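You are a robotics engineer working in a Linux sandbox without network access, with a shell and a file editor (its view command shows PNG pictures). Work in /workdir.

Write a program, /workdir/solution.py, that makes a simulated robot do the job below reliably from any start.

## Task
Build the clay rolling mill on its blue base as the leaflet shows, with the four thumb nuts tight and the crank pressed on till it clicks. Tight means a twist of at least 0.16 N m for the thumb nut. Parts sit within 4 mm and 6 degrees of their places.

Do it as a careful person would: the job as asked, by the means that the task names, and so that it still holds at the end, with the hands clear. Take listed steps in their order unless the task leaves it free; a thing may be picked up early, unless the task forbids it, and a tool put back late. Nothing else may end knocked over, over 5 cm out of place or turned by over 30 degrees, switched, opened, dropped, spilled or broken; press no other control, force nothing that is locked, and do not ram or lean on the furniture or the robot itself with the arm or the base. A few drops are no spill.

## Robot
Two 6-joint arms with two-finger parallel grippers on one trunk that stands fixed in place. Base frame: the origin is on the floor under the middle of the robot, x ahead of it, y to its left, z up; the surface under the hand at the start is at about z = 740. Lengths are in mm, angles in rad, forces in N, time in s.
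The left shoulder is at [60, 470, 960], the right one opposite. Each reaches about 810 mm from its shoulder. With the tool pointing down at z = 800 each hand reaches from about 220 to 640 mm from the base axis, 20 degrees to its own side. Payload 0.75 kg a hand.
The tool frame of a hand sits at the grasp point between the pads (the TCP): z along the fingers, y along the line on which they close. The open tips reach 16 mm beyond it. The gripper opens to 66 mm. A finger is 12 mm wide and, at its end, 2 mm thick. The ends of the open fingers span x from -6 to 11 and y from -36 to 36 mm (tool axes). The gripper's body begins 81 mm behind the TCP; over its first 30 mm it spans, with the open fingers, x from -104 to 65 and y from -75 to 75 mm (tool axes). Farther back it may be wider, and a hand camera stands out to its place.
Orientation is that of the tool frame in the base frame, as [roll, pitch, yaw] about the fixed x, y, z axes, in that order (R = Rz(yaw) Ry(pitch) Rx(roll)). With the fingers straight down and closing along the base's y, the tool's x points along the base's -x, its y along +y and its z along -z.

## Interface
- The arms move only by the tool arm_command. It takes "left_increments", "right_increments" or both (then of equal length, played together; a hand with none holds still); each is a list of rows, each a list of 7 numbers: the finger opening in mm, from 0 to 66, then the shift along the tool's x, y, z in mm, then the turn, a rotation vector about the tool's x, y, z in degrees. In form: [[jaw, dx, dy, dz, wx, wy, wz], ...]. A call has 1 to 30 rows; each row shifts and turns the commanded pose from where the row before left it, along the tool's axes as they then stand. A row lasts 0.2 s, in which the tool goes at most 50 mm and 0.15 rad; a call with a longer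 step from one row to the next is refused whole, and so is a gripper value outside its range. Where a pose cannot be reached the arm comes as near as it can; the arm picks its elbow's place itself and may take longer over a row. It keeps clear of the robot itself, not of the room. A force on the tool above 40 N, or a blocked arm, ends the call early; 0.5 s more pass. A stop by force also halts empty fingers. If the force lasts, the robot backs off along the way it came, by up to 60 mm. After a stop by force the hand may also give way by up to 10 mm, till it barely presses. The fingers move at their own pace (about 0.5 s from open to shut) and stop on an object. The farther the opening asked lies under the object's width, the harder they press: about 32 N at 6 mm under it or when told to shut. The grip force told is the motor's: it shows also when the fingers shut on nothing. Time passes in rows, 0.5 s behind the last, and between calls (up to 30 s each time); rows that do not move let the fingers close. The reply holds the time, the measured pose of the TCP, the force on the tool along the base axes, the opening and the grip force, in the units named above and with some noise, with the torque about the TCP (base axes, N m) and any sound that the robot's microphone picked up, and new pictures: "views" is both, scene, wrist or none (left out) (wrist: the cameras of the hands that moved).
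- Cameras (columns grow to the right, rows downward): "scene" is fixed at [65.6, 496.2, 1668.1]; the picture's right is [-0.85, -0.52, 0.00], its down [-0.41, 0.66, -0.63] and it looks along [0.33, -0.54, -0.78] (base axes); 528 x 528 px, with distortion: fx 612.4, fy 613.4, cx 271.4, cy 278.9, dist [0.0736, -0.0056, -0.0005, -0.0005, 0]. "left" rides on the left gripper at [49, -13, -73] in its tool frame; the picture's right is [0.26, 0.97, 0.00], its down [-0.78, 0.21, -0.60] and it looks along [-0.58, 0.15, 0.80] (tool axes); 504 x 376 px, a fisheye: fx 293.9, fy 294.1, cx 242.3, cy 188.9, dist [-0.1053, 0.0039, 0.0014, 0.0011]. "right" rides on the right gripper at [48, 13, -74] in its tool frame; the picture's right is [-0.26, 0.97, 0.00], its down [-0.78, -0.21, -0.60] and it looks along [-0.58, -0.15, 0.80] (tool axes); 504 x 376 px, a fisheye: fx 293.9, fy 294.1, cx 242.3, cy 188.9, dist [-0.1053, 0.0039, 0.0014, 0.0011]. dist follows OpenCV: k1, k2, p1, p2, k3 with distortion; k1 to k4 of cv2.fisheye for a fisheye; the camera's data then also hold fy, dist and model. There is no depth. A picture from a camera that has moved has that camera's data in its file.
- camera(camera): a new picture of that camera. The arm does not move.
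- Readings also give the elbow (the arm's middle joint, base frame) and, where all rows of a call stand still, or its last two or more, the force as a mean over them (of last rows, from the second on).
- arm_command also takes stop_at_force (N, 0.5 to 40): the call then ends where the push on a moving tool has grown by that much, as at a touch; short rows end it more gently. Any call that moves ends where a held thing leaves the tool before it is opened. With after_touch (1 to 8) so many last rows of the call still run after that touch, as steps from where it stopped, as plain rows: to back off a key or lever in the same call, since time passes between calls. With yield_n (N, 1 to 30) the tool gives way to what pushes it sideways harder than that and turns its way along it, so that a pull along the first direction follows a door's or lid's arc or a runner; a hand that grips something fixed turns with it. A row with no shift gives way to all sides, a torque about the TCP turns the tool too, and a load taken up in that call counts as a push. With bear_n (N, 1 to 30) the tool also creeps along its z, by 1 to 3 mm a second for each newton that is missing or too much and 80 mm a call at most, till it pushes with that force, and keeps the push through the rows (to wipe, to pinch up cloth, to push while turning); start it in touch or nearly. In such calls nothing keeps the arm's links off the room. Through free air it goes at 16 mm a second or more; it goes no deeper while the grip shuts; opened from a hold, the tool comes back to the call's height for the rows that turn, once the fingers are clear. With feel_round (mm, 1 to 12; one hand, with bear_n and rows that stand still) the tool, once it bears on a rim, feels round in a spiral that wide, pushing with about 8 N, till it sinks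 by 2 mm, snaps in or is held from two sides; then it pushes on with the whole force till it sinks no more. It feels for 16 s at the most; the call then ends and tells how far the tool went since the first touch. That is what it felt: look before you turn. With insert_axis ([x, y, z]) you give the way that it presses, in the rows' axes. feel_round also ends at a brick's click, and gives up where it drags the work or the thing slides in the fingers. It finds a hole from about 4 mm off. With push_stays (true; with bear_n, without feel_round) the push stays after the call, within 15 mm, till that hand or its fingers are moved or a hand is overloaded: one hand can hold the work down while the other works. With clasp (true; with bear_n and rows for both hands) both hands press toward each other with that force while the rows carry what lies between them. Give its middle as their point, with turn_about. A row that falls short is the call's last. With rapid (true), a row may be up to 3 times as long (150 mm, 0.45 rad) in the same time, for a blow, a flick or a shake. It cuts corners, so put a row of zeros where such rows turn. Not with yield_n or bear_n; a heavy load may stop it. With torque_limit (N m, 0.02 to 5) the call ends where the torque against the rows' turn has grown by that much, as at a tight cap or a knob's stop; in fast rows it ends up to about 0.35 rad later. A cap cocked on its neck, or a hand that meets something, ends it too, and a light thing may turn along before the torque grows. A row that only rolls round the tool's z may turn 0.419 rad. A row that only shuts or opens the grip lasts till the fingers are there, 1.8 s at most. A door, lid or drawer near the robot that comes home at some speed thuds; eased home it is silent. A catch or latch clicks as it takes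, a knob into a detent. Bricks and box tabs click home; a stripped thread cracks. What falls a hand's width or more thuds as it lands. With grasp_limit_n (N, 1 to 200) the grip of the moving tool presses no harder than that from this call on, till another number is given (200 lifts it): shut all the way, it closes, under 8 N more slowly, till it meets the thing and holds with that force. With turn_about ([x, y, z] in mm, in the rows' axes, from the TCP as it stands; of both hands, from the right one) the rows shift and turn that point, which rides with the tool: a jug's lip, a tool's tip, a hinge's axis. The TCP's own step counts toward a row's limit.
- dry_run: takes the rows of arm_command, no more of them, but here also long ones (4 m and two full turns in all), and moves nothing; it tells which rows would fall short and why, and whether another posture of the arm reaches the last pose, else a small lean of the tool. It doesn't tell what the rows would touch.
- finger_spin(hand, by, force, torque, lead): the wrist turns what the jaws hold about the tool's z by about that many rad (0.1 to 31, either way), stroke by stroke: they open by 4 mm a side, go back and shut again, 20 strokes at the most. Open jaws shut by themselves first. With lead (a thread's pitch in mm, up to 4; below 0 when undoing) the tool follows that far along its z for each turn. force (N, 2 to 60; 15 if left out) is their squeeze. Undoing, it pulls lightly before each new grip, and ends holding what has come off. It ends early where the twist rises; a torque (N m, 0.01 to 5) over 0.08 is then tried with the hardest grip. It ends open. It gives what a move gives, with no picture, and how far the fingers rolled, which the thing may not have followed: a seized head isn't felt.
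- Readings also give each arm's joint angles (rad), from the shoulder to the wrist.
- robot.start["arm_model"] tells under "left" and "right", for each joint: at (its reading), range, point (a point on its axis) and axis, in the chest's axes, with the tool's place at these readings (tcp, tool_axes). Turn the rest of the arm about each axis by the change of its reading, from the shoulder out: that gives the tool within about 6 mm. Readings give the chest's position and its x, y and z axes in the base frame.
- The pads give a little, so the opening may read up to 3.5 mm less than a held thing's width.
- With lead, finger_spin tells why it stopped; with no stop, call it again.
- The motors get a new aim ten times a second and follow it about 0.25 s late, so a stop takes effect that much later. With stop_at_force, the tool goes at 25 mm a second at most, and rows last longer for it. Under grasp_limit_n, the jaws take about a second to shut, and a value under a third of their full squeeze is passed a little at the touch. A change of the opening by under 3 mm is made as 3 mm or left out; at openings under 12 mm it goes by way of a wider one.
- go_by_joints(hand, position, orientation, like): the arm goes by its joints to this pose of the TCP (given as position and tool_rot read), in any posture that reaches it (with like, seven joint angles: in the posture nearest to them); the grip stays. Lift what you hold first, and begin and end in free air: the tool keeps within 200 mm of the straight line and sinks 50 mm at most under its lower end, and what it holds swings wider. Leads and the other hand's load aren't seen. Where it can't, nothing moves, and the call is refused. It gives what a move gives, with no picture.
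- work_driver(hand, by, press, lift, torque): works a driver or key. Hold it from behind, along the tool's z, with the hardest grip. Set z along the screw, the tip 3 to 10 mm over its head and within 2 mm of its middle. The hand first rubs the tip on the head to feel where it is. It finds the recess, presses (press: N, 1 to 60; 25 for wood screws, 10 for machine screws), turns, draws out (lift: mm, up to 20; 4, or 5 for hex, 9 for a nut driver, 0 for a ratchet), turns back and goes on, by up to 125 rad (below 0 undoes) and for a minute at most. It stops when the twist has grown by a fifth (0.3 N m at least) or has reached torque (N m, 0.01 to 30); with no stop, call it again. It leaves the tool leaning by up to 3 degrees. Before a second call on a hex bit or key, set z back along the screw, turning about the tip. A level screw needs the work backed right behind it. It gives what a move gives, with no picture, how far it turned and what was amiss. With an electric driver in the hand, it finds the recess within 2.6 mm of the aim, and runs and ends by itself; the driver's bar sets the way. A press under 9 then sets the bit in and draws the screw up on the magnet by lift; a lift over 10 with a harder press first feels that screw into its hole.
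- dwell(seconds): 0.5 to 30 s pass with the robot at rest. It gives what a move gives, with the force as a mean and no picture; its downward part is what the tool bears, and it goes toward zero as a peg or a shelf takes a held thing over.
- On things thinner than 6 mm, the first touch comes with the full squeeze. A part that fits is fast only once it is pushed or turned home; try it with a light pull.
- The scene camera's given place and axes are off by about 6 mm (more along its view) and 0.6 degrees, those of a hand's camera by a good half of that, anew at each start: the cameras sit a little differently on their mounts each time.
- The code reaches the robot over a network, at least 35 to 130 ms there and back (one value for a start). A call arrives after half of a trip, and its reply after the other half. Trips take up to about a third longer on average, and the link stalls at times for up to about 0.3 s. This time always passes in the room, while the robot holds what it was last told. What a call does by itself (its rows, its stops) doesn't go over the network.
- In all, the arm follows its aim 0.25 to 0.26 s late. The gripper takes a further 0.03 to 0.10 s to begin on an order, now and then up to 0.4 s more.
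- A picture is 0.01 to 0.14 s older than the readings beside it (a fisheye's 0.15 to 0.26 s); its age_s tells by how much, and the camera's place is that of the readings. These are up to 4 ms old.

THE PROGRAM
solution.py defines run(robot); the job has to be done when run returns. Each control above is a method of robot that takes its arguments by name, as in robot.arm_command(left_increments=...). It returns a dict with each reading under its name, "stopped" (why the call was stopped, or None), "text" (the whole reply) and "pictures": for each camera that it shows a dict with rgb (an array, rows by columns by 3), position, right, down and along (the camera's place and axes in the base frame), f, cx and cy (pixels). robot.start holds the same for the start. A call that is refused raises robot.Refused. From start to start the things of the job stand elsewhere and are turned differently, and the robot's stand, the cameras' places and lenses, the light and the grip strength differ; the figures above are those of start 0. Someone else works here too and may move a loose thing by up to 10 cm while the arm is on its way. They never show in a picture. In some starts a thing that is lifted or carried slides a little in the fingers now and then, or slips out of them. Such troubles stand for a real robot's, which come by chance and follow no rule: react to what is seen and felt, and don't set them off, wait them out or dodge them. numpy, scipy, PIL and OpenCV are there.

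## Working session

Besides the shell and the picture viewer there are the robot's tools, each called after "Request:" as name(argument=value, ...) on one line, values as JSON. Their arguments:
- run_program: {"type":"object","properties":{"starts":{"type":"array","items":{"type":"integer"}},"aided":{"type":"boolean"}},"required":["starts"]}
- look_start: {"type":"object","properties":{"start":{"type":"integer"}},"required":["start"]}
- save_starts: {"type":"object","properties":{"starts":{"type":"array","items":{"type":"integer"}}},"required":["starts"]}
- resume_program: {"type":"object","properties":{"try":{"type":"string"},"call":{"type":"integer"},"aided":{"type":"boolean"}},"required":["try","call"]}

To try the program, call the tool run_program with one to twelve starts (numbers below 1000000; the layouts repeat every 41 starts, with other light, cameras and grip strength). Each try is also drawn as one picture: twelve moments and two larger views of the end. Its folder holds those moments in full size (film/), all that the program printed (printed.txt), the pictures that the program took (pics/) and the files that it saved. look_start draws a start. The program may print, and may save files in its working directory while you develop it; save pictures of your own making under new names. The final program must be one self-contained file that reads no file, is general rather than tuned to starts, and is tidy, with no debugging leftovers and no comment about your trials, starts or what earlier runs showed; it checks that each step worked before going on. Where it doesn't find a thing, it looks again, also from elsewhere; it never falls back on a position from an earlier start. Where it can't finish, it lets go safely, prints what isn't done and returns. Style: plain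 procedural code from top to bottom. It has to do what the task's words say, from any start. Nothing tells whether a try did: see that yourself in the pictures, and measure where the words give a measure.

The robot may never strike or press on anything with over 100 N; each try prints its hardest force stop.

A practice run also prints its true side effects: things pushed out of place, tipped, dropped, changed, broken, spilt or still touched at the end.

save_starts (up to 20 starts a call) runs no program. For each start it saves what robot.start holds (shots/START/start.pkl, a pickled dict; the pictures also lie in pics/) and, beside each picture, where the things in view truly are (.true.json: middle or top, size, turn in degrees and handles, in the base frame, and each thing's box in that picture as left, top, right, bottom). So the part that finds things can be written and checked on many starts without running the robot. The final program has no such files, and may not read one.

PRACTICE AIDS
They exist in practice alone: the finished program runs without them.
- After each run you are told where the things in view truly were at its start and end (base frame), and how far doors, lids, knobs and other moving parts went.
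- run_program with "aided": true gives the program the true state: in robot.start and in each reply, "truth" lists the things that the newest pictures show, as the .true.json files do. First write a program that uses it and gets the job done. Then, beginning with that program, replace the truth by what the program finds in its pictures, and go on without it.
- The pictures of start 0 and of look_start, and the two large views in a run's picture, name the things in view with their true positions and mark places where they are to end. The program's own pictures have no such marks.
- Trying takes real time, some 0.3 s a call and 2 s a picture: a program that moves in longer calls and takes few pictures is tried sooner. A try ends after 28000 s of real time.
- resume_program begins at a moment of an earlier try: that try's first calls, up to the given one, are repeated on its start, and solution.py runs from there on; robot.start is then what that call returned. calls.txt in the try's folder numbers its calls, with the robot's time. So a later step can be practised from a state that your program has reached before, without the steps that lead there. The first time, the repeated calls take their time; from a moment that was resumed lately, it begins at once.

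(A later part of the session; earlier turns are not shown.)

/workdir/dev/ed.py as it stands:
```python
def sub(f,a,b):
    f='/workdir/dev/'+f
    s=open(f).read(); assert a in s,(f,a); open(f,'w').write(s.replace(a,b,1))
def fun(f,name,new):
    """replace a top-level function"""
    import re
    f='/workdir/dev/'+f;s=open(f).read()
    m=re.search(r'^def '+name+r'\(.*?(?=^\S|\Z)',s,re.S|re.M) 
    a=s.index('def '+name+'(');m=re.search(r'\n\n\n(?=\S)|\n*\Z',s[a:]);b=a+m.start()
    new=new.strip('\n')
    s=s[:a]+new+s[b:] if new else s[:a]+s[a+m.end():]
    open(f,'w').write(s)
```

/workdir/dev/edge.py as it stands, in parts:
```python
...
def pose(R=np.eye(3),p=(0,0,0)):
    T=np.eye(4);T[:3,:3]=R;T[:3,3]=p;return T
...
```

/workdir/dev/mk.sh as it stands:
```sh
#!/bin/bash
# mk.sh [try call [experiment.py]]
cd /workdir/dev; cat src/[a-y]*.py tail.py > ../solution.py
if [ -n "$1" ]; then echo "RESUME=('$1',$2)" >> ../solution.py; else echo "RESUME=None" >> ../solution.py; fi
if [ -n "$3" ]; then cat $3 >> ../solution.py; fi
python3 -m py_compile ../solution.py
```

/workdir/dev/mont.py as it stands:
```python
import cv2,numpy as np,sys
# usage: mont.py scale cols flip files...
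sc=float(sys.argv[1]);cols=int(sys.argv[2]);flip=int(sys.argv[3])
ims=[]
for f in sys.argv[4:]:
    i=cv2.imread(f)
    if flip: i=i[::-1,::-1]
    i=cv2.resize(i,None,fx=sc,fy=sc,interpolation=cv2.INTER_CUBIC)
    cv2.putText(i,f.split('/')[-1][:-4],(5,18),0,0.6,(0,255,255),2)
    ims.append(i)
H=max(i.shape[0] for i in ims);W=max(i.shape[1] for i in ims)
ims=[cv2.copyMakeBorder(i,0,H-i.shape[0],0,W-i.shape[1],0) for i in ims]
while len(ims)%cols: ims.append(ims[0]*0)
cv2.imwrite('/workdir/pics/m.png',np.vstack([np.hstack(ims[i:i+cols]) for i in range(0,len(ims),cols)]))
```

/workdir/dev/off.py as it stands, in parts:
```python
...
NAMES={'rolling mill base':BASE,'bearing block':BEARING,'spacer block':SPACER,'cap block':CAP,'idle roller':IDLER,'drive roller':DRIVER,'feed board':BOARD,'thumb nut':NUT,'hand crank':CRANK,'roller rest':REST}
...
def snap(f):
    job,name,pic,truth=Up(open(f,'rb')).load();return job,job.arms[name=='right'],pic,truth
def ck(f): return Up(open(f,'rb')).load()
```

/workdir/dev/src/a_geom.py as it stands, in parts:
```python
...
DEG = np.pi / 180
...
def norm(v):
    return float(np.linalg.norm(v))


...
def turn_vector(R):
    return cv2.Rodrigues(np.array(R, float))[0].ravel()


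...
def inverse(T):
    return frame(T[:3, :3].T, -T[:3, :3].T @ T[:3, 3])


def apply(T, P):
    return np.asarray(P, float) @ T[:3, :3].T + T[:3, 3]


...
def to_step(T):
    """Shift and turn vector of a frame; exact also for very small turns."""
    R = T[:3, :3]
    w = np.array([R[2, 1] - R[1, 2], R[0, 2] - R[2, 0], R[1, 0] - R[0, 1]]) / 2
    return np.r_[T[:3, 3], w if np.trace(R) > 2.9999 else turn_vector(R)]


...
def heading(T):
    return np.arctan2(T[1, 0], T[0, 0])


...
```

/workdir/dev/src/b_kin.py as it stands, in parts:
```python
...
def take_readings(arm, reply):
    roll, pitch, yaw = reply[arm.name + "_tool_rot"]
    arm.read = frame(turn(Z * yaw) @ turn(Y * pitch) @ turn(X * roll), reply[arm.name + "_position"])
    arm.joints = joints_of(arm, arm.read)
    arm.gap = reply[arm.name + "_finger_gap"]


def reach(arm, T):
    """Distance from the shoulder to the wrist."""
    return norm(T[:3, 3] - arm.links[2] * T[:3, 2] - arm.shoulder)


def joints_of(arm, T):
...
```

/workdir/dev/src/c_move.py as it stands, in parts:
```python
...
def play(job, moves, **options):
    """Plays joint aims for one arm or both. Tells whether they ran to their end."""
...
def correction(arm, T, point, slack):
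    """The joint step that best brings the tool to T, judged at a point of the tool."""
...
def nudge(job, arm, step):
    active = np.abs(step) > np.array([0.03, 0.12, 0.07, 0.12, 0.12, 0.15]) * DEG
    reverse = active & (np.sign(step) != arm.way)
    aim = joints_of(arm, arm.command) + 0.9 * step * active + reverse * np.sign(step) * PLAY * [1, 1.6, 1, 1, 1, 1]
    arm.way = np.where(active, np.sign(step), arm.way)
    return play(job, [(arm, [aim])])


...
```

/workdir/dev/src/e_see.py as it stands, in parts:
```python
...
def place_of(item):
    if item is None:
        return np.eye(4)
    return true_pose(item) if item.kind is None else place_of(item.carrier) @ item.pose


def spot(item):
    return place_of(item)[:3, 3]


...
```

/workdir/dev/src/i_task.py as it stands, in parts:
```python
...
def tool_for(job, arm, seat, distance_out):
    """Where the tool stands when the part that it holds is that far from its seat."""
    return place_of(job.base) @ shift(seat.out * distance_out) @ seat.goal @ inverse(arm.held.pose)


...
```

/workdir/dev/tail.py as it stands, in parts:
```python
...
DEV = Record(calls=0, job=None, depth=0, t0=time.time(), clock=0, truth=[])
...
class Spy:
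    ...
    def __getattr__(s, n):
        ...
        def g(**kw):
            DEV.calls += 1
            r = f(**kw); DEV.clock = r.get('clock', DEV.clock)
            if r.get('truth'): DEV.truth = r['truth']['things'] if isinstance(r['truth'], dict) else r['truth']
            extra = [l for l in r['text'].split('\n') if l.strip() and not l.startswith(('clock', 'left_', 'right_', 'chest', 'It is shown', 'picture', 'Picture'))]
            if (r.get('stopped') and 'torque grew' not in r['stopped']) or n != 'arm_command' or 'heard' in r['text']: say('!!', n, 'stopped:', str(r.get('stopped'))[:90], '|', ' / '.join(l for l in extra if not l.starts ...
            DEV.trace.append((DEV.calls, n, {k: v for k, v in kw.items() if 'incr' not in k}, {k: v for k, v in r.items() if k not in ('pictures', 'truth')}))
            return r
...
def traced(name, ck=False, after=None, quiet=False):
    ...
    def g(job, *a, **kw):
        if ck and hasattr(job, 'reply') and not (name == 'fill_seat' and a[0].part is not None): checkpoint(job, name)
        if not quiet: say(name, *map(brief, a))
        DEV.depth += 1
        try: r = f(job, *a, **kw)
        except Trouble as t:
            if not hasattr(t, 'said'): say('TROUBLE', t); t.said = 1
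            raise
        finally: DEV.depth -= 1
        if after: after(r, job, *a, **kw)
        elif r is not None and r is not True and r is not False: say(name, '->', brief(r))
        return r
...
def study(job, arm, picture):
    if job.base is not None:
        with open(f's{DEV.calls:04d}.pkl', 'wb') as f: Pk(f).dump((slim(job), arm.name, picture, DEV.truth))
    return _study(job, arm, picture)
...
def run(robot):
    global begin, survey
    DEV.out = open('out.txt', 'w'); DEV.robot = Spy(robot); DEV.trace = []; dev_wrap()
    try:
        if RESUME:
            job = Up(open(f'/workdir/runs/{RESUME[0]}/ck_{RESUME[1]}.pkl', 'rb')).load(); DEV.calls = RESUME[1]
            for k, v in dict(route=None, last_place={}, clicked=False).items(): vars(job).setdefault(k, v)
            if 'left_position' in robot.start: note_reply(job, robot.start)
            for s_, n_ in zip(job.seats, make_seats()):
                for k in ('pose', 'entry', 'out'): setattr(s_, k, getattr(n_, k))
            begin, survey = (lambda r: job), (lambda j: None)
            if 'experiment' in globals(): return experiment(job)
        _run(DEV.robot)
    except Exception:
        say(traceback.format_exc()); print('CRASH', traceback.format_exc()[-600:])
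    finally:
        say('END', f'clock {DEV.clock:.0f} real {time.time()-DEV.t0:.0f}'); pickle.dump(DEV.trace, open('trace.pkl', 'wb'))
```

```bash
cd /workdir && awk '{n=substr($0,2,4)+0} n>=267 && n<=425' runs/028_start2/out.txt | cut -c1-200 | grep -v CHECKP | head -90
```

```text
[ 267]       look l gap37.1 bas65:0.8/1.0/s1.4 idl81:1.0/0.9/s2.8 bea69:1.0/1.0/s3.1 bea88:1.0/1.0/s1.7
[ 267]   SEATED idle roller seen True [ 1.  -0.8  0.8  1.1 -0.   0.3]
[ 267] fill_seat seat:feed board[45.  0.  8.]
[ 267]   take feed board#77@[ 541. -132.  740.] way(right c9.6 lean-30 at[ 0.   0.  65.5] jaw66)
[ 270]     look r gap65.9 fee77:1.0/1.0/s3.4 fee106:1.0/0.9/s2.2
[ 272]     look r gap65.9 fee77:1.0/1.0/s3.0 fee106:1.0/1.0/s2.1 cap87:1.0/1.0/s2.0
[ 274]     settle True [-0.8 -0.4 -1.9] [-0.2 -0.4 -0.5] F [-10.6  -4.9  -6.9]
[ 277]     settle True [0.6 0.6 0.5] [-0.2 -0.7 -0.4] F [-5.4 -2.5 -7.7]
[ 278]     grip r 0 gap 50.9 force 31.6
[ 280]     look r gap50.9 bas65:0.8/1.0/s2.7 fee106:1.0/1.0/s2.2 cap87:1.0/1.0/s1.5 fee77:1.0/1.0/s1.0 HELD  [-33.2   0.3  56.8]
[ 280]     fit_part right seat:feed board[45.  0.  8.]
[ 282]       look r gap50.9 bas65:1.0/0.9/s2.3 idl81:1.0/0.9/s2.1 fee77:1.0/1.0/s0.8 bea69:0.9/1.0/s3.7 HELD  [-33.1   0.4  57. ]
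[ 288]       settle False [ 0.2 -0.6 -0.3] [-0.2 -0.2 -0. ] F [-3.2 -3.2 -6.3]
[ 289]       look r gap50.9 thu74:1.0/1.0/s1.3 idl81:0.9/0.9/s1.5 fee77:0.9/0.9/s1.0 bea69:1.0/1.0/s3.4 HELD  [-33.1   0.5  57. ]
[ 292]       settle True [-0.2 -0.  -0.8] [-0.4  0.1 -0.1] F [14.1 16.2 -4. ]
[ 295]       feed [386.5  40.2 814.1] miss [-5.3 -2.  -7.7] [-1.   0.4  0.2] F [12.8 11.8 11.9]
[ 299]       settle True [-0.2 -0.7 -0. ] [ 0.1 -0.2 -0.1] F [11.1 13.4 -7.6]
[ 300]       look r gap50.9 thu74:0.9/1.0/s1.3 idl81:0.9/0.9/s1.2 fee77:1.0/1.0/s0.7 bea69:1.0/1.0/s2.9 HELD  [-32.8   0.4  57. ]
[ 305]       settle True [-0.1  0.1 -0.6] [-0.   0.1 -0.3] F [-5.1 -6.9 -1.3]
[ 307]       feed [386.5  40.2 813.9] miss [-0.4  0.1  0.3] [ 0.  -0.1 -0.3] F [ -9.7 -13.9   7.4]
[ 307]       lower_part right seat:feed board[45.  0.  8.] 0
[ 308]         grip r 57 gap 57.0 force 0.1
[ 311]       look r gap57.0 bas65:0.8/0.8/s2.0 idl81:0.9/0.8/s2.8 fee77:0.9/1.0/s1.1 bea69:1.0/1.0/s2.1 bea88:0.8/1.0/s2.2
[ 311]   SEATED feed board seen True [ 0.5 -0.4 -0.1  0.1  0.   0.2]
[ 311] fill_seat seat:feed board[-45.   0.   8.]
[ 311]   take feed board#106@[ 555. -295.  740.] way(right c1.6 lean10 at[ 0.   0.  65.5] jaw66)
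[ 313]     look r gap65.9 fee106:0.8/1.0/s1.7
[ 315]     look r gap65.9 fee106:0.7/0.9/s1.1
[ 317]     settle True [-0.1  0.5  1.3] [-0.6 -0.5  0.2] F [13.5  7.  -2.1]
[ 322]     settle True [0.  0.1 2.2] [-0.8 -0.4  0.1] F [20.8  7.8 -6. ]
[ 323]     grip r 0 gap 51.2 force 31.8
[ 325]     look r gap51.2 fee106:0.8/0.9/s0.6 HELD  [ 9.7 -0.4 62.6]
[ 325]     fit_part right seat:feed board[-45.   0.   8.]
[ 327]       look r gap51.2 idl81:1.0/0.9/s3.3 fee77:0.9/0.9/s3.1 fee106:0.9/0.9/s1.2 bea88:0.8/0.8/s2.1 HELD  [ 9.8 -0.5 62.7]
[ 333]       settle True [-0.9 -0.5  0.1] [-0.   0.3 -0.1] F [ 4.   9.5 -4.1]
[ 334]       look r gap51.2 idl81:0.9/0.9/s2.4 fee77:1.0/1.0/s1.9 fee106:0.9/0.9/s0.7 bea88:1.0/0.9/s1.8 HELD  [ 9.9 -0.6 62.6]
[ 342]       settle False [-0.2 -1.1 -1.8] [-0.2  0.4 -0.1] F [-1.9 -4.8  2.6]
[ 345]       feed [296.7  37.9 811.8] miss [-5.  -1.2 -8.3] [-0.7  0.7  0. ] F [ 2.7  0.2 14.7]
[ 348]       settle True [-0.1  0.2  0.2] [-0.   0.2 -0. ] F [ 8.7 17.9 -6.5]
[ 349]       look r gap51.2 idl81:0.9/0.9/s1.7 fee77:0.9/1.0/s1.2 fee106:0.8/0.9/s1.1 bea88:1.0/1.0/s1.4 HELD  [10.3 -0.6 62.5]
[ 357]       settle True [ 0.4  0.3 -0.4] [0.6 0.3 0. ] F [ -8.5 -18.5   0.2]
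[ 360]       feed [296.8  37.8 811.7] miss [-5.2 -1.3 -7.9] [-1.1  0.9  0.2] F [12.4 18.7 14.6]
[ 364]       settle True [-0.1  0.5  1.2] [ 0.   0.  -0.1] F [11.9 22.  -5. ]
[ 365]       look r gap51.2 idl81:0.9/0.9/s1.3 fee77:1.0/1.0/s0.7 fee106:0.9/0.9/s1.3 bea88:1.0/0.9/s1.2 HELD  [11.  -0.7 62.3]
[ 373]       settle False [-0.7  0.5  0. ] [ 0.8  0.1 -0. ] F [-1.3 -3.6  2.6]
[ 376]       feed [296.9  39.1 811.7] miss [-5.8 -0.4 -8. ] [-0.6  0.9  0.2] F [ 9.8  9.8 16.7]
[ 379]       settle True [0.1 0.4 0.5] [ 0.1 -0.  -0.2] F [-1.6 -3.9 -9.4]
[ 380]       look r gap51.2 idl81:0.8/0.9/s1.2 fee77:1.0/1.0/s0.5 fee106:1.0/0.9/s1.0 bea88:1.0/0.9/s1.0 HELD  [11.4 -0.7 62.2]
[ 385]       settle True [-0.  -0.2 -0.5] [ 0.6 -0.  -0.1] F [ 4.9 11.6 -6.8]
[ 388]       feed [296.9  35.9 811.7] miss [-5.3 -2.3 -7.7] [-0.9  1.1 -0. ] F [13.7 19.2 14. ]
[ 393]       settle True [ 0.1 -0.4 -0.6] [ 0.1  0.2 -0.3] F [10.1 22.7 -3.7]
[ 394]       look r gap51.2 idl81:0.8/0.9/s1.2 fee77:0.9/1.0/s0.9 fee106:0.9/1.0/s1.0 bea88:1.0/1.0/s0.9 HELD  [11.7 -0.7 62.1]
[ 402]       settle True [ 0.6  1.6 -0.6] [ 0.7 -0.1  0.2] F [-3.9 -7.   3.3]
[ 405]       feed [295.5  37.3 811.5] miss [-5.1 -1.6 -7.7] [-1.2  1.   0.1] F [ 4.6  3.5 11.7]
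[ 411]       settle True [ 1.3 -0.2 -0.6] [ 0.   0.2 -0.2] F [ 4.7  9.4 -5.7]
[ 412]       look r gap51.2 idl81:0.8/0.9/s1.1 fee77:0.9/1.0/s0.5 fee106:0.9/0.9/s0.8 bea88:1.0/0.9/s0.7 HELD  [12.  -0.7 61.8]
[ 418]       settle True [-0.3  0.1  0.6] [0.7 0.1 0.2] F [ -5.  -12.    1.9]
[ 421]       feed [298.5  37.2 811.4] miss [-5.3 -1.8 -7.8] [-0.9  1.   0.2] F [ 4.2  0.5 12.3]
[ 422]       TROUBLE the feed board does not go in
[ 422] set_down right [ 555.4 -294.6  740.2]
[ 424]   look r gap51.2 fee106:0.9/0.9/s1.3 HELD  [12.6 -0.7 61.7]
[ 425]   settle True [-0.3 -0.1 -2.7] [-0.9 -1.   0. ] F [3.5 0.9 4.4]
```

```bash
cd /workdir && awk '{n=substr($0,2,4)+0} n>=273 && n<=340' runs/028_start4/out.txt | cut -c1-200 | grep -v CHECKP | head -60
```

```text
[ 273]       look r gap56.9 bas51:0.8/0.9/s1.5 idl59:0.8/0.9/s1.4 fee74:1.0/1.0/s0.8 bea61:1.0/0.9/s1.2 bea83:0.8/1.0/s0.9
[ 273]   SEATED feed board seen True [ 0.3  0.1  0.1  0.3 -0.   0.2]
[ 273] fill_seat seat:feed board[-45.   0.   8.]
[ 273]   take feed board#73@[ 618. -335.  740.] way(right c4.3 lean10 at[ 0.   0.  65.5] jaw66)
[ 275]     look r gap65.9 fee73:1.0/0.9/s1.4
[ 277]     look r gap65.9 fee73:1.0/0.9/s0.9
[ 280]     settle True [ 0.3 -0.1  2.7] [-0.4 -0.5 -0.1] F [10.6  2.1 -6. ]
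[ 285]     settle True [-0.9 -0.   1.1] [-0.4 -0.2  0.3] F [29.8  5.7 -3.8]
[ 286]     grip r 0 gap 51.1 force 33.3
[ 288]     look r gap51.1 fee73:1.0/0.9/s0.6 HELD  [11.7  0.  63.9]
[ 288]     fit_part right seat:feed board[-45.   0.   8.]
[ 290]       look r gap51.1 idl59:0.9/0.9/s2.5 fee73:0.9/0.9/s0.8 fee74:0.9/1.0/s1.9 bea83:0.9/1.0/s1.4 HELD  [11.7 -0.1 63.9]
[ 292]       settle True [ 0.4 -0.2  1.8] [0.3 0.1 0.1] F [ -6.8 -14.    1.3]
[ 293]       look r gap51.1 idl59:0.9/0.9/s1.7 fee73:0.9/0.8/s0.7 fee74:0.9/1.0/s1.0 bea83:1.0/1.0/s1.0 HELD  [11.8 -0.1 63.9]
[ 301]       settle False [-0.2  0.   1.2] [ 0.1  0.1 -0. ] F [ 3.   7.9 -5.7]
[ 304]       feed [292.4  21.2 813.2] miss [-2.6 -1.2 -8.5] [-0.7  0.8  0. ] F [ 0.6 -5.  18.8]
[ 307]       settle True [-0.4 -0.4  0.2] [ 0.   0.2 -0. ] F [10.  19.9 -4.3]
[ 308]       look r gap51.1 idl59:0.9/0.9/s1.4 fee73:0.9/0.9/s1.1 fee74:0.9/1.0/s1.1 bea83:0.9/1.0/s0.9 HELD  [12.  -0.2 63.7]
[ 316]       settle True [0.9 1.  0.3] [ 0.8  0.1 -0.2] F [ -6.8 -15.1   1.2]
[ 319]       feed [292.4  21.1 813. ] miss [-0.5 -2.6 -4.8] [-0.7  0.4 -0.3] F [ 3.7 12.2 15. ]
[ 322]       settle True [ 0.2 -0.5 -1.1] [ 0.4  0.5 -0.3] F [-2.  -5.  -8.4]
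[ 323]       look r gap51.1 idl59:0.8/0.9/s0.9 fee74:1.0/1.0/s0.8 bea83:0.9/1.0/s0.7 HELD UNSEEN [12.  -0.2 63.7]
[ 324]       look r gap51.1 idl59:0.8/0.9/s1.4 fee73:1.0/0.6/s2.9 fee74:1.0/1.0/s1.0 bea83:0.9/1.0/s0.6 HELD  [ 7.  -0.2 74.1]
[ 332]       settle False [-1.   0.8 -1. ] [-3.9  0.4  0.2] F [2.7 5.3 5. ]
[ 335]       feed [292.4  22.2 822.7] miss [-2.3 -0.6 -2.9] [ 0.1  0.8 -0.2] F [-2.7 -9.7  7.5]
[ 335]       lower_part right seat:feed board[-45.   0.   8.] 0
[ 336]         grip r 57 gap 56.9 force 0.1
[ 339]       look r gap56.9 bas51:0.9/0.7/s3.3 idl59:0.9/0.9/s1.9 fee73:0.9/0.7/s2.4 fee74:1.0/1.0/s1.9 bea83:0.8/1.0/s1.2
[ 339]   SEATED feed board seen True [ 0.  -1.3 -0.8 -0.3  0.6 -0.6]
[ 339] fill_seat seat:spacer[ 0.  66.2 46. ]
[ 339]   take spacer#52@[329. 275. 740.] way(left c1.1 lean0 at[ 0.  0. 38.] jaw34)
```

```bash
cd /workdir/dev && export OMP_NUM_THREADS=1 && cat > q1.py <<'E'
from off import *
import sys
for f in sys.argv[1:]:
    job,arm,pic,truth=snap(f)
    view=study(job,arm,pic)
    print(f)
    for t in truth:
        if t['name'] in NAMES:
            k=NAMES[t['name']];c=np.array(t['centre'])
            near=min([x for x in job.things if x.kind is k],key=lambda x:norm(apply(place_of(x),k.middle)-c),default=None)
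            if near is not None and norm(c[:2]-spot(job.base)[:2])<120:
                print('  ',t['name'],c,t['yaw'],'est-true',apply(place_of(near),k.middle)-c,round((heading(place_of(near))/DEG-t['yaw'])%180-90,1), {a:b for a,b in t.items() if a not in('name','centre','yaw','box')} if 0 else '')
print(truth[0])
E
python3 q1.py ../runs/028_start2/s0{289,300,334,349,365}.pkl ../runs/028_start4/s0{293,308,339}.pkl
```

```text
../runs/028_start2/s0289.pkl
   bearing block [341. 109. 771.] -89.0 est-true [-0.27 -3.48  0.27] -0.2 
   bearing block [344. -24. 771.] -89.0 est-true [-1.29 -2.75  0.5 ] -1.0 
   idle roller [343.  41. 785.] -179.0 est-true [-0.38 -3.09  1.46] -89.8 
   feed board [386.  44. 796.] -89.0 est-true [ 1.03 -3.75  0.84] -0.1 
   rolling mill base [341.  42. 803.] -89.0 est-true [ 0.38 -2.77  0.25] -0.2 
../runs/028_start2/s0300.pkl
   bearing block [341. 109. 771.] -89.0 est-true [-0.28 -3.48  0.23] -0.3 
   bearing block [344. -24. 771.] -89.0 est-true [-1.3  -2.85  0.52] -1.0 
   idle roller [343.  41. 785.] -179.0 est-true [-0.32 -3.28  1.43] -89.7 
   feed board [386.  44. 796.] -89.0 est-true [ 0.75 -3.69  0.49] -0.1 
   rolling mill base [341.  42. 803.] -89.0 est-true [ 0.37 -2.88  0.26] -0.2 
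../runs/028_start2/s0334.pkl
   bearing block [340. 109. 771.] -88.0 est-true [ 0.99 -3.74  0.33] -1.4 
   bearing block [344. -24. 771.] -89.0 est-true [-0.91 -3.32  0.7 ] -0.8 
   idle roller [341.  41. 786.] -178.0 est-true [ 1.56 -3.69  0.27] 89.3 
   feed board [386.  43. 782.] -88.0 est-true [ 0.61 -3.92  0.73] -0.5 
   feed board [298.  42. 796.] 91.0 est-true [-0.52 -3.27  0.5 ] -0.1 
   rolling mill base [341.  42. 803.] -89.0 est-true [ 0.67 -3.17  0.28] -0.2 
../runs/028_start2/s0349.pkl
   bearing block [340. 109. 771.] -88.0 est-true [ 1.05 -3.81  0.34] -1.4 
   bearing block [344. -24. 771.] -89.0 est-true [-0.83 -3.41  0.71] -0.7 
   idle roller [341.  41. 786.] -178.0 est-true [ 1.58 -3.8   0.24] 89.3 
   feed board [386.  43. 782.] -88.0 est-true [ 0.59 -3.99  0.71] -0.4 
   feed board [296.  42. 795.] 91.0 est-true [ 0.06 -4.03  1.22] -0.1 
   rolling mill base [341.  42. 803.] -89.0 est-true [ 0.73 -3.23  0.28] -0.2 
../runs/028_start2/s0365.pkl
   bearing block [340. 109. 771.] -88.0 est-true [ 1.12 -3.88  0.35] -1.4 
   bearing block [344. -24. 771.] -89.0 est-true [-0.77 -3.49  0.73] -0.6 
   idle roller [341.  41. 785.] -178.0 est-true [ 1.61 -3.9   1.2 ] 89.3 
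   feed board [386.  43. 782.] -88.0 est-true [ 0.58 -4.08  0.71] -0.4 
   feed board [296.  41. 794.] 91.0 est-true [ 0.17 -3.79  1.16] -0.1 
   rolling mill base [341.  42. 803.] -89.0 est-true [ 0.79 -3.3   0.28] -0.2 
../runs/028_start4/s0293.pkl
   bearing block [330.  85. 771.] 91.0 est-true [5.56 3.14 0.53] 0.2 
   bearing block [332. -47. 771.] 92.0 est-true [6.53 2.7  0.51] 0.4 
   idle roller [331.  18. 785.] -179.0 est-true [6.57 2.42 1.64] -89.6 
   feed board [286.  19. 794.] -89.0 est-true [5.94 2.44 0.75] 0.4 
   feed board [376.  20. 782.] -89.0 est-true [6.15 3.06 0.88] 0.9 
   rolling mill base [331.  19. 803.] -89.0 est-true [6.29 3.06 0.19] 0.5 
../runs/028_start4/s0308.pkl
   bearing block [330.  85. 771.] 91.0 est-true [5.52 3.1  0.53] 0.2 
   bearing block [332. -47. 771.] 92.0 est-true [6.53 2.67 0.55] 0.5 
   idle roller [331.  18. 785.] -179.0 est-true [6.53 2.35 1.57] -89.6 
   feed board [287.  18. 796.] -89.0 est-true [5.72 2.98 0.14] 0.5 
   feed board [376.  20. 782.] -89.0 est-true [6.04 3.02 0.83] 1.0 
   rolling mill base [331.  19. 803.] -89.0 est-true [6.25 3.02 0.19] 0.5 
../runs/028_start4/s0339.pkl
   bearing block [330.  85. 771.] 91.0 est-true [5.48 3.02 0.56] 0.2 
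   bearing block [332. -47. 771.] 92.0 est-true [6.61 2.58 0.67] 0.5 
   idle roller [331.  18. 785.] -179.0 est-true [6.54 2.18 1.53] -89.5 
   feed board [286.  16. 786.] -89.0 est-true [ 5.78  5.94 -3.49] -0.1 
   feed board [376.  20. 782.] -89.0 est-true [6.   2.9  0.92] 1.1 
   rolling mill base [331.  19. 803.] -89.0 est-true [6.22 2.97 0.21] 0.5 
{'name': 'bearing block', 'centre': [330.0, 85.0, 771.0], 'size': [20.0, 78.0, 30.0], 'yaw': 91.0, 'tilt': 0, 'foot_top_z': [756.0, 786.0]}
```

```bash
cd /workdir && python3 dev/mont.py 0.8 2 0 runs/028_start2/v0334.jpg runs/028_start2/v0289.jpg runs/028_start4/v0324.jpg runs/028_start4/v0339.jpg
```

```text
(no output)
```

View /workdir/pics/m.png

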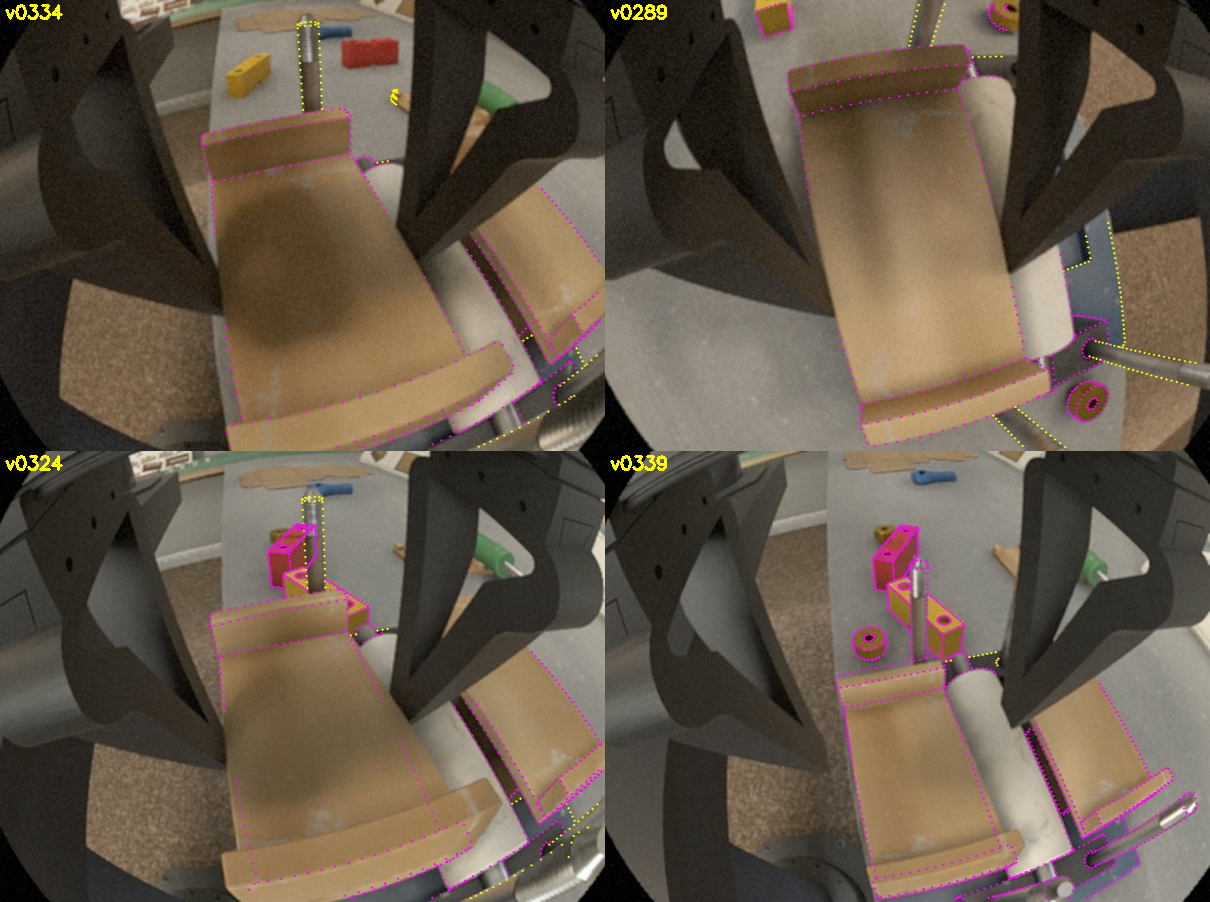

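```bash
cd /workdir/dev && cat > q2.py <<'E'
from off import *
import sys
def show(run,a,b):
    tr=pickle.load(open(f'/workdir/runs/{run}/trace.pkl','rb'))
    job=ck(f'/workdir/runs/{run}/ck_{a}.pkl');arm=job.arms[1];seat=job.seats[-1]
    print(run,a,'held',to_step(arm.held.pose)[:3],'reach',round(reach(arm,arm.read)),'goal',to_step(seat.goal)[3:]/DEG,'base',spot(job.base))
    for n,name,kw,r in tr:
        if a<=n<=b and 'right_position' in r:
            take_readings(arm,r);E=inverse(place_of(job.base))@place_of(arm.held)
            print(n,E[:3,3]-seat.goal[:3,3],turn_vector(E[:3,:3]@seat.goal[:3,:3].T)/DEG,'F',np.array(r['right_contact_force']),round(norm(r['right_contact_force'])),'T',np.array(r['right_torque']),r['right_finger_gap'],'STOP' if r['stopped'] else '',r.get('heard') or '')
np.set_printoptions(precision=1)
import re
for run in sys.argv[1:]:
    L=open(f'/workdir/runs/{run}/out.txt').read().split('\n')
    A=[int(l[1:5]) for l in L if 'CHECKPOINT press_crank' in l]
    B=[int(l[1:5]) for l in L if 'does not click' in l or 'grip r 14' in l]
    for a,b in zip(A,B): show(run,a,b-1)
E
python3 q2.py 028_start0 028_start4 | cut -c1-150; grep -m1 'passed its limit' ../runs/028_start0/calls.txt; python3 - <<'E'
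import pickle
for n,name,kw,r in pickle.load(open('/workdir/runs/028_start0/trace.pkl','rb')):
    if n in(816,817): print(r['stopped'])
E
```

```text
028_start0 802 held [23.9 20.4 21.3] reach 474 goal [ -0.  -19.5  -0. ] base [338.5  32.  740.3]
802 [-0.  -9.1  1.5] [ 0.3 -0.1  0.1] F [ -7.9 -12.7   0.1] 15 T [ 0.3 -0.3  0.1] 6.6  
803 [ 0.1 -7.5  0.5] [ 0.3 -0.1  0. ] F [ -7.8 -12.6   0.2] 15 T [ 0.4 -0.2  0.2] 6.6  
804 [ 0.2 -5.3  0.5] [ 0.3 -0.1  0. ] F [ -8.3 -14.2   1.5] 17 T [ 0.3 -0.2  0.1] 6.6  
805 [ 0.6 -4.4  0.4] [ 0.3 -0.5  0.4] F [ -6.7 -15.1   2.2] 17 T [ 0.3 -0.   0.1] 6.6  
806 [ 0.  -2.3  0.4] [ 0.3 -0.6  0.4] F [ -7.7 -14.3   2.2] 16 T [ 0.3 -0.2  0.1] 6.6  
807 [-0.  -1.7  0.5] [ 0.3 -0.5 -0.1] F [-4.  -9.4  5.1] 11 T [-0.3  0.3 -0.1] 6.6  
808 [ 0.3 -1.   0.1] [ 0.2 -0.6 -0.2] F [ -7.2 -18.3   5.1] 20 T [0.3 0.1 0. ] 6.6  
809 [ 0.6 -0.5  0.1] [ 0.2 -0.5 -0.3] F [ -9.8 -20.1   4.3] 23 T [0.5 0.  0. ] 6.6  
810 [0.7 0.1 0.3] [ 0.2 -0.5 -0.2] F [-10.4 -21.2   4.9] 24 T [ 0.2 -0.1 -0.1] 6.6  
811 [0.8 0.4 0.3] [ 0.2 -0.4 -0.2] F [-11.  -24.4   6.3] 27 T [ 0.3 -0.1  0. ] 6.6  
812 [0.9 0.5 0.3] [ 0.2 -0.6 -0.1] F [ -7.6 -20.3   8.5] 23 T [-0.2  0.4 -0.1] 6.6  
813 [0.7 0.7 0.3] [ 0.  -0.6 -0. ] F [ -8.7 -25.5   8.9] 28 T [ 0.1  0.3 -0.1] 6.6  
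814 [0.8 0.7 0.3] [-0.1 -0.6  0. ] F [-12.6 -31.9   8.8] 35 T [0.7 0.1 0. ] 6.6  
815 [0.8 0.8 0.2] [-0.2 -0.6 -0.1] F [-13.3 -34.3   8.6] 38 T [ 1.  -0.1  0.1] 6.6  
816 [ 0.9 -0.  -0. ] [-0.6 -0.5 -0.3] F [3.7 5.3 5.4] 8 T [ 0.2  0.1 -0. ] 6.6 STOP 
817 [ 1.4 -0.1 -0.1] [-1.  -0.6 -0.6] F [1.2 0.9 4. ] 4 T [ 0.5 -0.2  0.1] 6.6 STOP 
818 [ 2.9  0.8 -0.2] [-1.2 -0.6 -0.4] F [ 7.4 10.7  5.2] 14 T [-0.3  0.3  0. ] 7.0 STOP 
819 [ 2.9  0.8 -0.2] [-1.2 -0.6 -0.4] F [6.9 9.7 2.8] 12 T [-0.3  0.3  0. ] 7.0  
028_start0 859 held [22.4 20.2 22.8] reach 478 goal [ -0.  -28.7  -0. ] base [338.6  32.  740.3]
859 [ 0.3 -9.3  0.4] [-0.1 -0.  -0.1] F [ -3.7 -11.1   1.4] 12 T [-0.3  0.  -0. ] 6.6  
860 [ 0.3 -7.4  0.3] [ 0. -0. -0.] F [ -7.  -13.    1.7] 15 T [-0.1  0.   0. ] 6.6  
861 [ 0.3 -5.3  0. ] [ 0.  -0.2  0.1] F [ -5.7 -14.6   1.6] 16 T [ 0.2 -0.  -0. ] 6.6  
862 [ 0.1 -2.9  0.2] [ 0.1 -0.3  0.2] F [ -5.9 -14.   -0.1] 15 T [ 0.4 -0.2  0. ] 6.6  
863 [ 0.  -1.6  0.4] [ 0.2 -0.3  0. ] F [ -5.3 -14.3   1. ] 15 T [ 0.3 -0.1  0. ] 6.6  
864 [ 0.2  0.  -0. ] [ 0.3 -0.3  0. ] F [ 0.4 -4.3  4.2] 6 T [-0.5  0.1 -0.1] 6.6  
865 [0.3 0.1 0. ] [ 0.4 -0.3  0.1] F [ -5.9 -15.2   3.3] 17 T [ 0.  -0.1  0. ] 6.6  
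866 [ 0.6  0.3 -0.5] [ 0.2 -0.3  0. ] F [ -7.6 -22.    3.1] 23 T [ 0.4 -0.1  0. ] 6.6  
867 [ 0.6  0.3 -0.5] [ 0.1 -0.2  0. ] F [ -8.4 -22.9   1.9] 24 T [ 0.5 -0.2  0. ] 6.6  
868 [ 0.7  0.4 -0.2] [-0.1 -0.1 -0. ] F [ -8.3 -25.4   1.3] 27 T [ 0.5 -0.1  0. ] 6.6  
869 [ 1.2  0.5 -0.3] [-0.2 -0.2  0.2] F [ -4.4 -19.8   3.3] 21 T [-0.   0.2 -0.1] 6.6  
870 [ 1.4  0.8 -0.3] [-0.3 -0.2  0.3] F [ -9.9 -29.8   1. ] 31 T [ 0.4 -0.   0.1] 6.6  
871 [ 1.4  0.9 -0.2] [-0.4 -0.3  0.2] F [ -0.9 -17.6   4.2] 18 T [-0.4  0.4  0. ] 6.6  
872 [ 1.5  1.  -0.2] [-0.5 -0.4  0.2] F [ -5.5 -28.6   1.7] 29 T [ 0.4 -0.   0.1] 6.6  
873 [ 1.6  1.  -0.2] [-0.5 -0.5 -0. ] F [ -8.6 -34.3  -0.1] 35 T [ 0.6 -0.   0.2] 6.6  
874 [ 1.5  1.1 -0.2] [-0.5 -0.5 -0. ] F [ -7.4 -35.    0.7] 36 T [ 0.6 -0.1  0.1] 6.6  
875 [ 2.  -0.  -0.6] [-0.9 -0.4 -0.2] F [2.8 2.7 2.2] 4 T [0.2 0.1 0.1] 7.0 STOP 
876 [ 2.5  2.7 -0.2] [-0.6 -0.6 -0.7] F [1.  1.4 3.5] 4 T [ 0.8 -0.2  0.1] 6.6 STOP snap
877 [ 2.5  2.6 -0.1] [-0.6 -0.6 -0.7] F [1.7 1.6 3.3] 4 T [0.5 0.  0.1] 7.0  
028_start4 835 held [24.8 20.2 18.4] reach 470 goal [  0.  -22.4  -0. ] base [337.5  21.8 740.1]
835 [  0.6 -11.7   0.7] [-0.8  0.1  0.3] F [ -7.7 -17.3   5. ] 20 T [-0.5  0.2  0.1] 6.6  
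836 [  0.7 -11.2   0.9] [-0.7  0.1  0.3] F [-10.8 -21.1   5. ] 24 T [0.4 0.1 0.3] 6.6  
837 [-0.2 -4.9  1. ] [-0.1 -0.  -0.3] F [ -7.8 -16.5   4.1] 19 T [-0.1  0.1  0.1] 6.6  
838 [ 0.2 -2.5  1. ] [ 0.2 -0.  -0.3] F [ -8.5 -16.8   3.8] 19 T [ 0.1 -0.1  0.1] 6.6  
839 [-0.1 -0.8  1.1] [ 0.3 -0.2 -0.4] F [-10.1 -20.3   4.9] 23 T [ 0.7 -0.2  0. ] 6.6  
840 [-0.1 -0.7  1. ] [ 0.1 -0.  -0.6] F [ -6.4 -15.3  11.4] 20 T [ 0.3  0.1 -0.1] 6.6  
841 [-0.1 -0.5  1. ] [ 0.1 -0.1 -0.7] F [ -9.3 -20.8  11.5] 26 T [ 0.6 -0.1 -0. ] 6.6  
842 [ 0.  -0.4  1. ] [ 0.1 -0.1 -0.7] F [-14.5 -28.8  11. ] 34 T [ 1.  -0.2 -0. ] 6.6  
843 [ 0.  -0.8  0.8] [-0.1 -0.  -0.7] F [2.4 3.4 5. ] 7 T [ 0.7 -0.4  0.1] 6.6 STOP 
844 [ 0.  -1.   0.9] [-0.2  0.1 -0.5] F [1.9 5.  5.8] 8 T [ 0.6 -0.4  0.1] 6.6 STOP 
845 [ 1.1 -1.3  0.9] [-0.5  0.2  0. ] F [5.1 8.  5.1] 11 T [ 0.3 -0.2  0.1] 6.6 STOP 
846 [ 1.  -1.2  0.9] [-0.4  0.2  0. ] F [2.3 2.3 2.5] 4 T [ 0.1 -0.1  0.1] 6.6  
028_start4 887 held [24.  20.3 19. ] reach 469 goal [  0.  -25.2  -0. ] base [337.5  21.9 740.1]
887 [-0.6 -8.1  1.1] [-0.3 -0.2 -0.1] F [ -4.1 -12.    1. ] 13 T [-0.4  0.1 -0.1] 6.6  
888 [-0.7 -5.4  1.2] [-0.1 -0.3 -0.2] F [ -7.8 -16.3  -0.4] 18 T [-0.3  0.1  0. ] 6.6  
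889 [-0.5 -2.   1. ] [ 0.1 -0.4 -0.1] F [ -7.2 -14.1   1.7] 16 T [-0.2  0.1  0. ] 6.6  
890 [-0.3 -0.5  1. ] [ 0.3 -0.5  0.1] F [ -6.8 -16.1   1.6] 18 T [ 0. -0.  0.] 6.6  
891 [-0.1 -0.2  0.9] [ 0.3 -0.5 -0. ] F [ -9.9 -18.3   3. ] 21 T [ 0.5 -0.1  0.1] 6.6  
892 [-0.  -0.   0.9] [ 0.3 -0.5 -0. ] F [-13.5 -24.4   5.7] 28 T [ 0.7 -0.3  0.1] 6.6  
893 [-0.  -0.1  0.8] [ 0.1 -0.4 -0.1] F [-15.  -29.3   8.2] 34 T [ 1.1 -0.4  0.2] 6.6  
894 [-0.   0.   0.8] [ 0.1 -0.4 -0.1] F [-12.6 -23.8   9.5] 29 T [ 0.7 -0.4  0.1] 6.6  
895 [-0.  -0.4  0.8] [-0.1 -0.2 -0.1] F [1.5 3.8 5.1] 7 T [ 0.8 -0.5  0.1] 6.6 STOP 
896 [-0.2 -0.7  0.9] [-0.5  0.1 -0. ] F [1.8 4.4 5.4] 7 T [ 0.7 -0.5  0.1] 6.6 STOP 
897 [ 1.  -0.2  1. ] [-0.8  0.2  0. ] F [4.7 8.3 2.3] 10 T [ 0.  -0.1  0. ] 6.6 STOP 
898 [ 1.  -0.3  1. ] [-0.8  0.2  0. ] F [3.5 6.6 0.9] 8 T [-0.3  0.1 -0. ] 6.6  
028_start4 938 held [22.9 20.3 18.7] reach 468 goal [  0.  -25.3  -0. ] base [337.5  21.9 740.1]
938 [ 0.4 -8.9  0.3] [ 0.2 -0.1 -0.3] F [ -7.9 -15.8   0.8] 18 T [-0.  0. -0.] 6.6  
939 [ 0.4 -7.8  0.6] [ 0.3 -0.1 -0.2] F [ -7.1 -16.1   1.5] 18 T [ 0.1 -0.   0. ] 6.6  
940 [ 0.2 -4.9  0.5] [ 0.5 -0.3 -0.2] F [ -6.9 -17.1  -0.1] 18 T [ 0.3 -0.2  0. ] 6.6  
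941 [ 0.3 -3.4  0.3] [ 0.5 -0.3  0.2] F [ -7.2 -15.5   2.9] 17 T [-0.1 -0.1 -0. ] 6.6  
942 [0.2 0.2 0.4] [ 0.7 -0.3  0.4] F [ -6.6 -15.    0.5] 16 T [ 0.2 -0.2  0.1] 6.6  
943 [0.3 0.5 0.2] [ 0.6 -0.3  0.3] F [ -8.  -18.5   2.1] 20 T [ 0.3 -0.3  0.1] 6.6  
944 [0.4 0.6 0.2] [ 0.6 -0.4  0.2] F [ -3.9 -13.1   4.3] 14 T [ 0.1  0.2 -0. ] 6.6  
945 [0.5 0.7 0.2] [ 0.6 -0.4  0.2] F [-10.1 -24.5   4.6] 27 T [ 0.7 -0.2  0.1] 6.6  
946 [0.5 0.7 0.4] [ 0.5 -0.4  0.2] F [-12.4 -27.7   5. ] 31 T [ 0.8 -0.3  0.1] 6.6  
947 [0.6 0.7 0.4] [ 0.3 -0.4 -0.1] F [-12.6 -30.6   7.2] 34 T [ 1.  -0.3  0.2] 6.6  
948 [0.6 0.3 0.3] [-0.  -0.2 -0.2] F [1.8 3.4 3.9] 5 T [ 0.7 -0.4  0.1] 6.6 STOP 
949 [ 0.7 -0.2  0.1] [-0.7 -0.  -0.5] F [4.1 6.8 3.7] 9 T [ 0.5 -0.3  0.2] 6.6 STOP 
950 [ 1.7 -0.2 -0.3] [-1.   0.1 -1. ] F [ 8.4 12.4  3.6] 15 T [-0.2  0.1  0. ] 6.6 STOP 
951 [ 1.7 -0.1 -0.3] [-1.   0.1 -1. ] F [5.8 8.3 3.1] 11 T [-0.3  0.2  0. ] 6.6  
028_start4 991 held [23.8 20.2 22. ] reach 467 goal [  0.  -22.5  -0. ] base [337.5  22.  740.1]
991 [ 0.2 -8.8  0.6] [ 0.3 -0.  -0. ] F [ -9.6 -16.2   0.7] 19 T [ 0.4 -0.1  0.1] 6.6  
992 [ 0.  -8.2  0.9] [ 0.2 -0.2  0.1] F [-4.5 -7.5  4. ] 10 T [-0.3  0.3 -0.1] 6.6  
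993 [ 0.4 -6.2  0.6] [ 0.2 -0.3  0.2] F [ -8.5 -16.    3.4] 18 T [0.1 0.1 0. ] 6.6  
994 [ 0.5 -3.8  0.6] [ 0.3 -0.4  0.4] F [ -9.6 -17.    3.2] 20 T [ 0.4 -0.1  0.1] 6.6  
995 [ 0.5 -2.3  0.8] [ 0.3 -0.5  0.4] F [ -8.9 -18.    4.9] 21 T [ 0.4 -0.1  0.1] 6.6  
996 [ 0.5 -0.   0.7] [ 0.5 -0.5 -0.1] F [ -7.8 -17.3   3.9] 19 T [0.5 0.  0.1] 6.6  
997 [0.7 0.2 0.4] [ 0.4 -0.6 -0. ] F [ -9.4 -20.7   5.2] 23 T [0.6 0.  0.2] 6.6  
998 [0.5 0.4 0.2] [ 0.3 -0.6  0. ] F [ 1.7 -4.9 13. ] 14 T [-0.4  0.6  0. ] 6.6  
999 [0.9 0.3 0.2] [ 0.2 -0.8  0. ] F [ -5.9 -20.8   7.5] 23 T [0.4 0.1 0.1] 6.6  
1000 [1.1 0.4 0. ] [-0.1 -0.7 -0.1] F [-10.3 -27.2   9. ] 30 T [0.5 0.1 0.2] 7.0  
1001 [1.6 0.4 0.1] [-0.1 -0.8  0. ] F [ -0.6 -14.6  11.4] 19 T [-0.3  0.6 -0. ] 7.0  
1002 [1.7 0.4 0.1] [-0.2 -0.9  0.1] F [ -5.6 -26.2   6.6] 28 T [0.5 0.1 0.2] 7.0  
1003 [1.6 0.5 0.1] [-0.4 -0.9  0.1] F [ -5.3 -26.1   6.9] 28 T [0.1 0.2 0.1] 7.0  
1004 [1.5 1.5 0.7] [-0.3 -1.  -0. ] F [ -8.3 -30.5   8.3] 33 T [0.7 0.  0.2] 7.0  snap
1005 [1.7 1.4 0.5] [-0.4 -1.  -0. ] F [1.9 0.3 3.9] 4 T [0.6 0.1 0.1] 7.0  
stopped in row 1 (right hand): the force on the tool passed its limit at 40 N (the readings are from after the stop); the commanded pose is now the measured one
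stopped in row 3 (right hand): the force on the tool passed its limit at 40 N (the readings are from after the stop); the commanded pose is now the measured one
```

```bash
cd /workdir && python3 - <<'E'
import sys; sys.path.insert(0,'dev')
from ed import *
sub('tail.py',"""{k: v for k, v in r.items() if k not in ('pictures', 'truth')}))""","""dict({k: v for k, v in r.items() if k not in ('pictures', 'truth')}, cmd=[(a.command, a.way.copy()) for a in DEV.job.arms] if DEV.job else None, rows={k: len(v) for k, v in kw.items() if 'incr' in k})))""")
sub('tail.py',"""        if ck and hasattr""","""        DEV.job = job
        if ck and hasattr""")
sub('tail.py',"""            begin, survey = (lambda""","""            DEV.job = job
            begin, survey = (lambda""")
E
cat > dev/x1.py <<'E'
def experiment(job):
    arm = job.arms[1]; seat = job.seats[-1]
    for _ in range(14):
        left = seat.out @ (inverse(place_of(job.base)) @ place_of(arm.held) - seat.goal)[:3, 3]
        nudge(job, arm, correction(arm, tool_for(job, arm, seat, left - 2.5), arm.held.pose[:3, 3], (0.5,) * 3)[0])
        if norm(job.reply['right_contact_force']) > 27: break
    c = joints_of(arm, arm.command)
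    for j in range(6):
        for d in (-0.5, -1, -0.5, 0, 0.5, 0):
            q = c.copy(); q[j] += d * DEG * (0.5 if j in (0, 2) else 1) * (-1 if j == 2 else 1)
            play(job, [(arm, [q] * 2)])
E
dev/mk.sh 028_start4 835 x1.py
```

```text
(no output)
```

Request:
resume_program(try="028_start4", call=835, aided=true)

```text
start 4: the program ran to its end; ended at 1378 s after 43 calls; force stops 1, the hardest at 40 N; side effects: sr crank is still touched; sr nut0 is still touched; picture: runs/029_start4/film.png
truly, at the start (base frame, mm): bearing block middle [611.0, 293.0, 755.0], turned 155.0 degrees; bearing block middle [536.0, -314.0, 755.0], turned 14.0 degrees; spacer block middle [325.0, 270.0, 758.0], turned -30.0 degrees; spacer block middle [612.0, -202.0, 758.0], turned -173.0 degrees; cap block middle [328.0, -37.0, 755.0], turned 14.0 degrees; cap block middle [328.0, 174.0, 755.0], turned 22.0 degrees; idle roller middle [462.0, 252.0, 762.0], turned -176.0 degrees; drive roller middle [533.0, 247.0, 762.0], turned -177.0 degrees; feed board middle [504.0, -131.0, 775.0], turned -168.0 degrees; feed board middle [438.0, -238.0, 775.0], turned -7.0 degrees; thumb nut middle [386.0, -75.0, 749.0], turned -104.0 degrees; thumb nut middle [322.0, 344.0, 749.0], turned 112.0 degrees; thumb nut middle [319.0, -173.0, 749.0], turned -158.0 degrees; thumb nut middle [590.0, -42.0, 749.0], turned -132.0 degrees; hand crank middle [371.0, -328.0, 751.0], turned 16.0 degrees; rolling mill base middle [470.0, 50.0, 803.0], turned -90.0 degrees
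truly, at the end (base frame, mm): bearing block middle [330.0, 86.0, 771.0], turned 91.0 degrees; bearing block middle [333.0, -46.0, 771.0], turned 92.0 degrees; spacer block middle [331.0, 87.0, 804.0], turned 91.0 degrees; spacer block middle [334.0, -46.0, 804.0], turned 92.0 degrees; cap block middle [334.0, -46.0, 838.0], turned -88.0 degrees; cap block middle [331.0, 87.0, 838.0], turned 91.0 degrees; idle roller middle [332.0, 19.0, 785.0], turned -179.0 degrees; drive roller middle [333.0, 12.0, 822.0], turned -178.0 degrees; feed board middle [287.0, 17.0, 786.0], turned -89.0 degrees; feed board middle [377.0, 21.0, 782.0], turned -88.0 degrees; thumb nut middle [361.0, -45.0, 862.0], turned -175.0 degrees; thumb nut middle [358.0, 87.0, 862.0], turned 61.0 degrees; thumb nut middle [307.0, -47.0, 862.0], turned -163.0 degrees; thumb nut middle [304.0, 85.0, 862.0], turned 31.0 degrees; hand crank middle [357.0, -88.0, 830.0], turned 1.0 degrees; rolling mill base middle [332.0, 20.0, 803.0], turned -89.0 degrees
```

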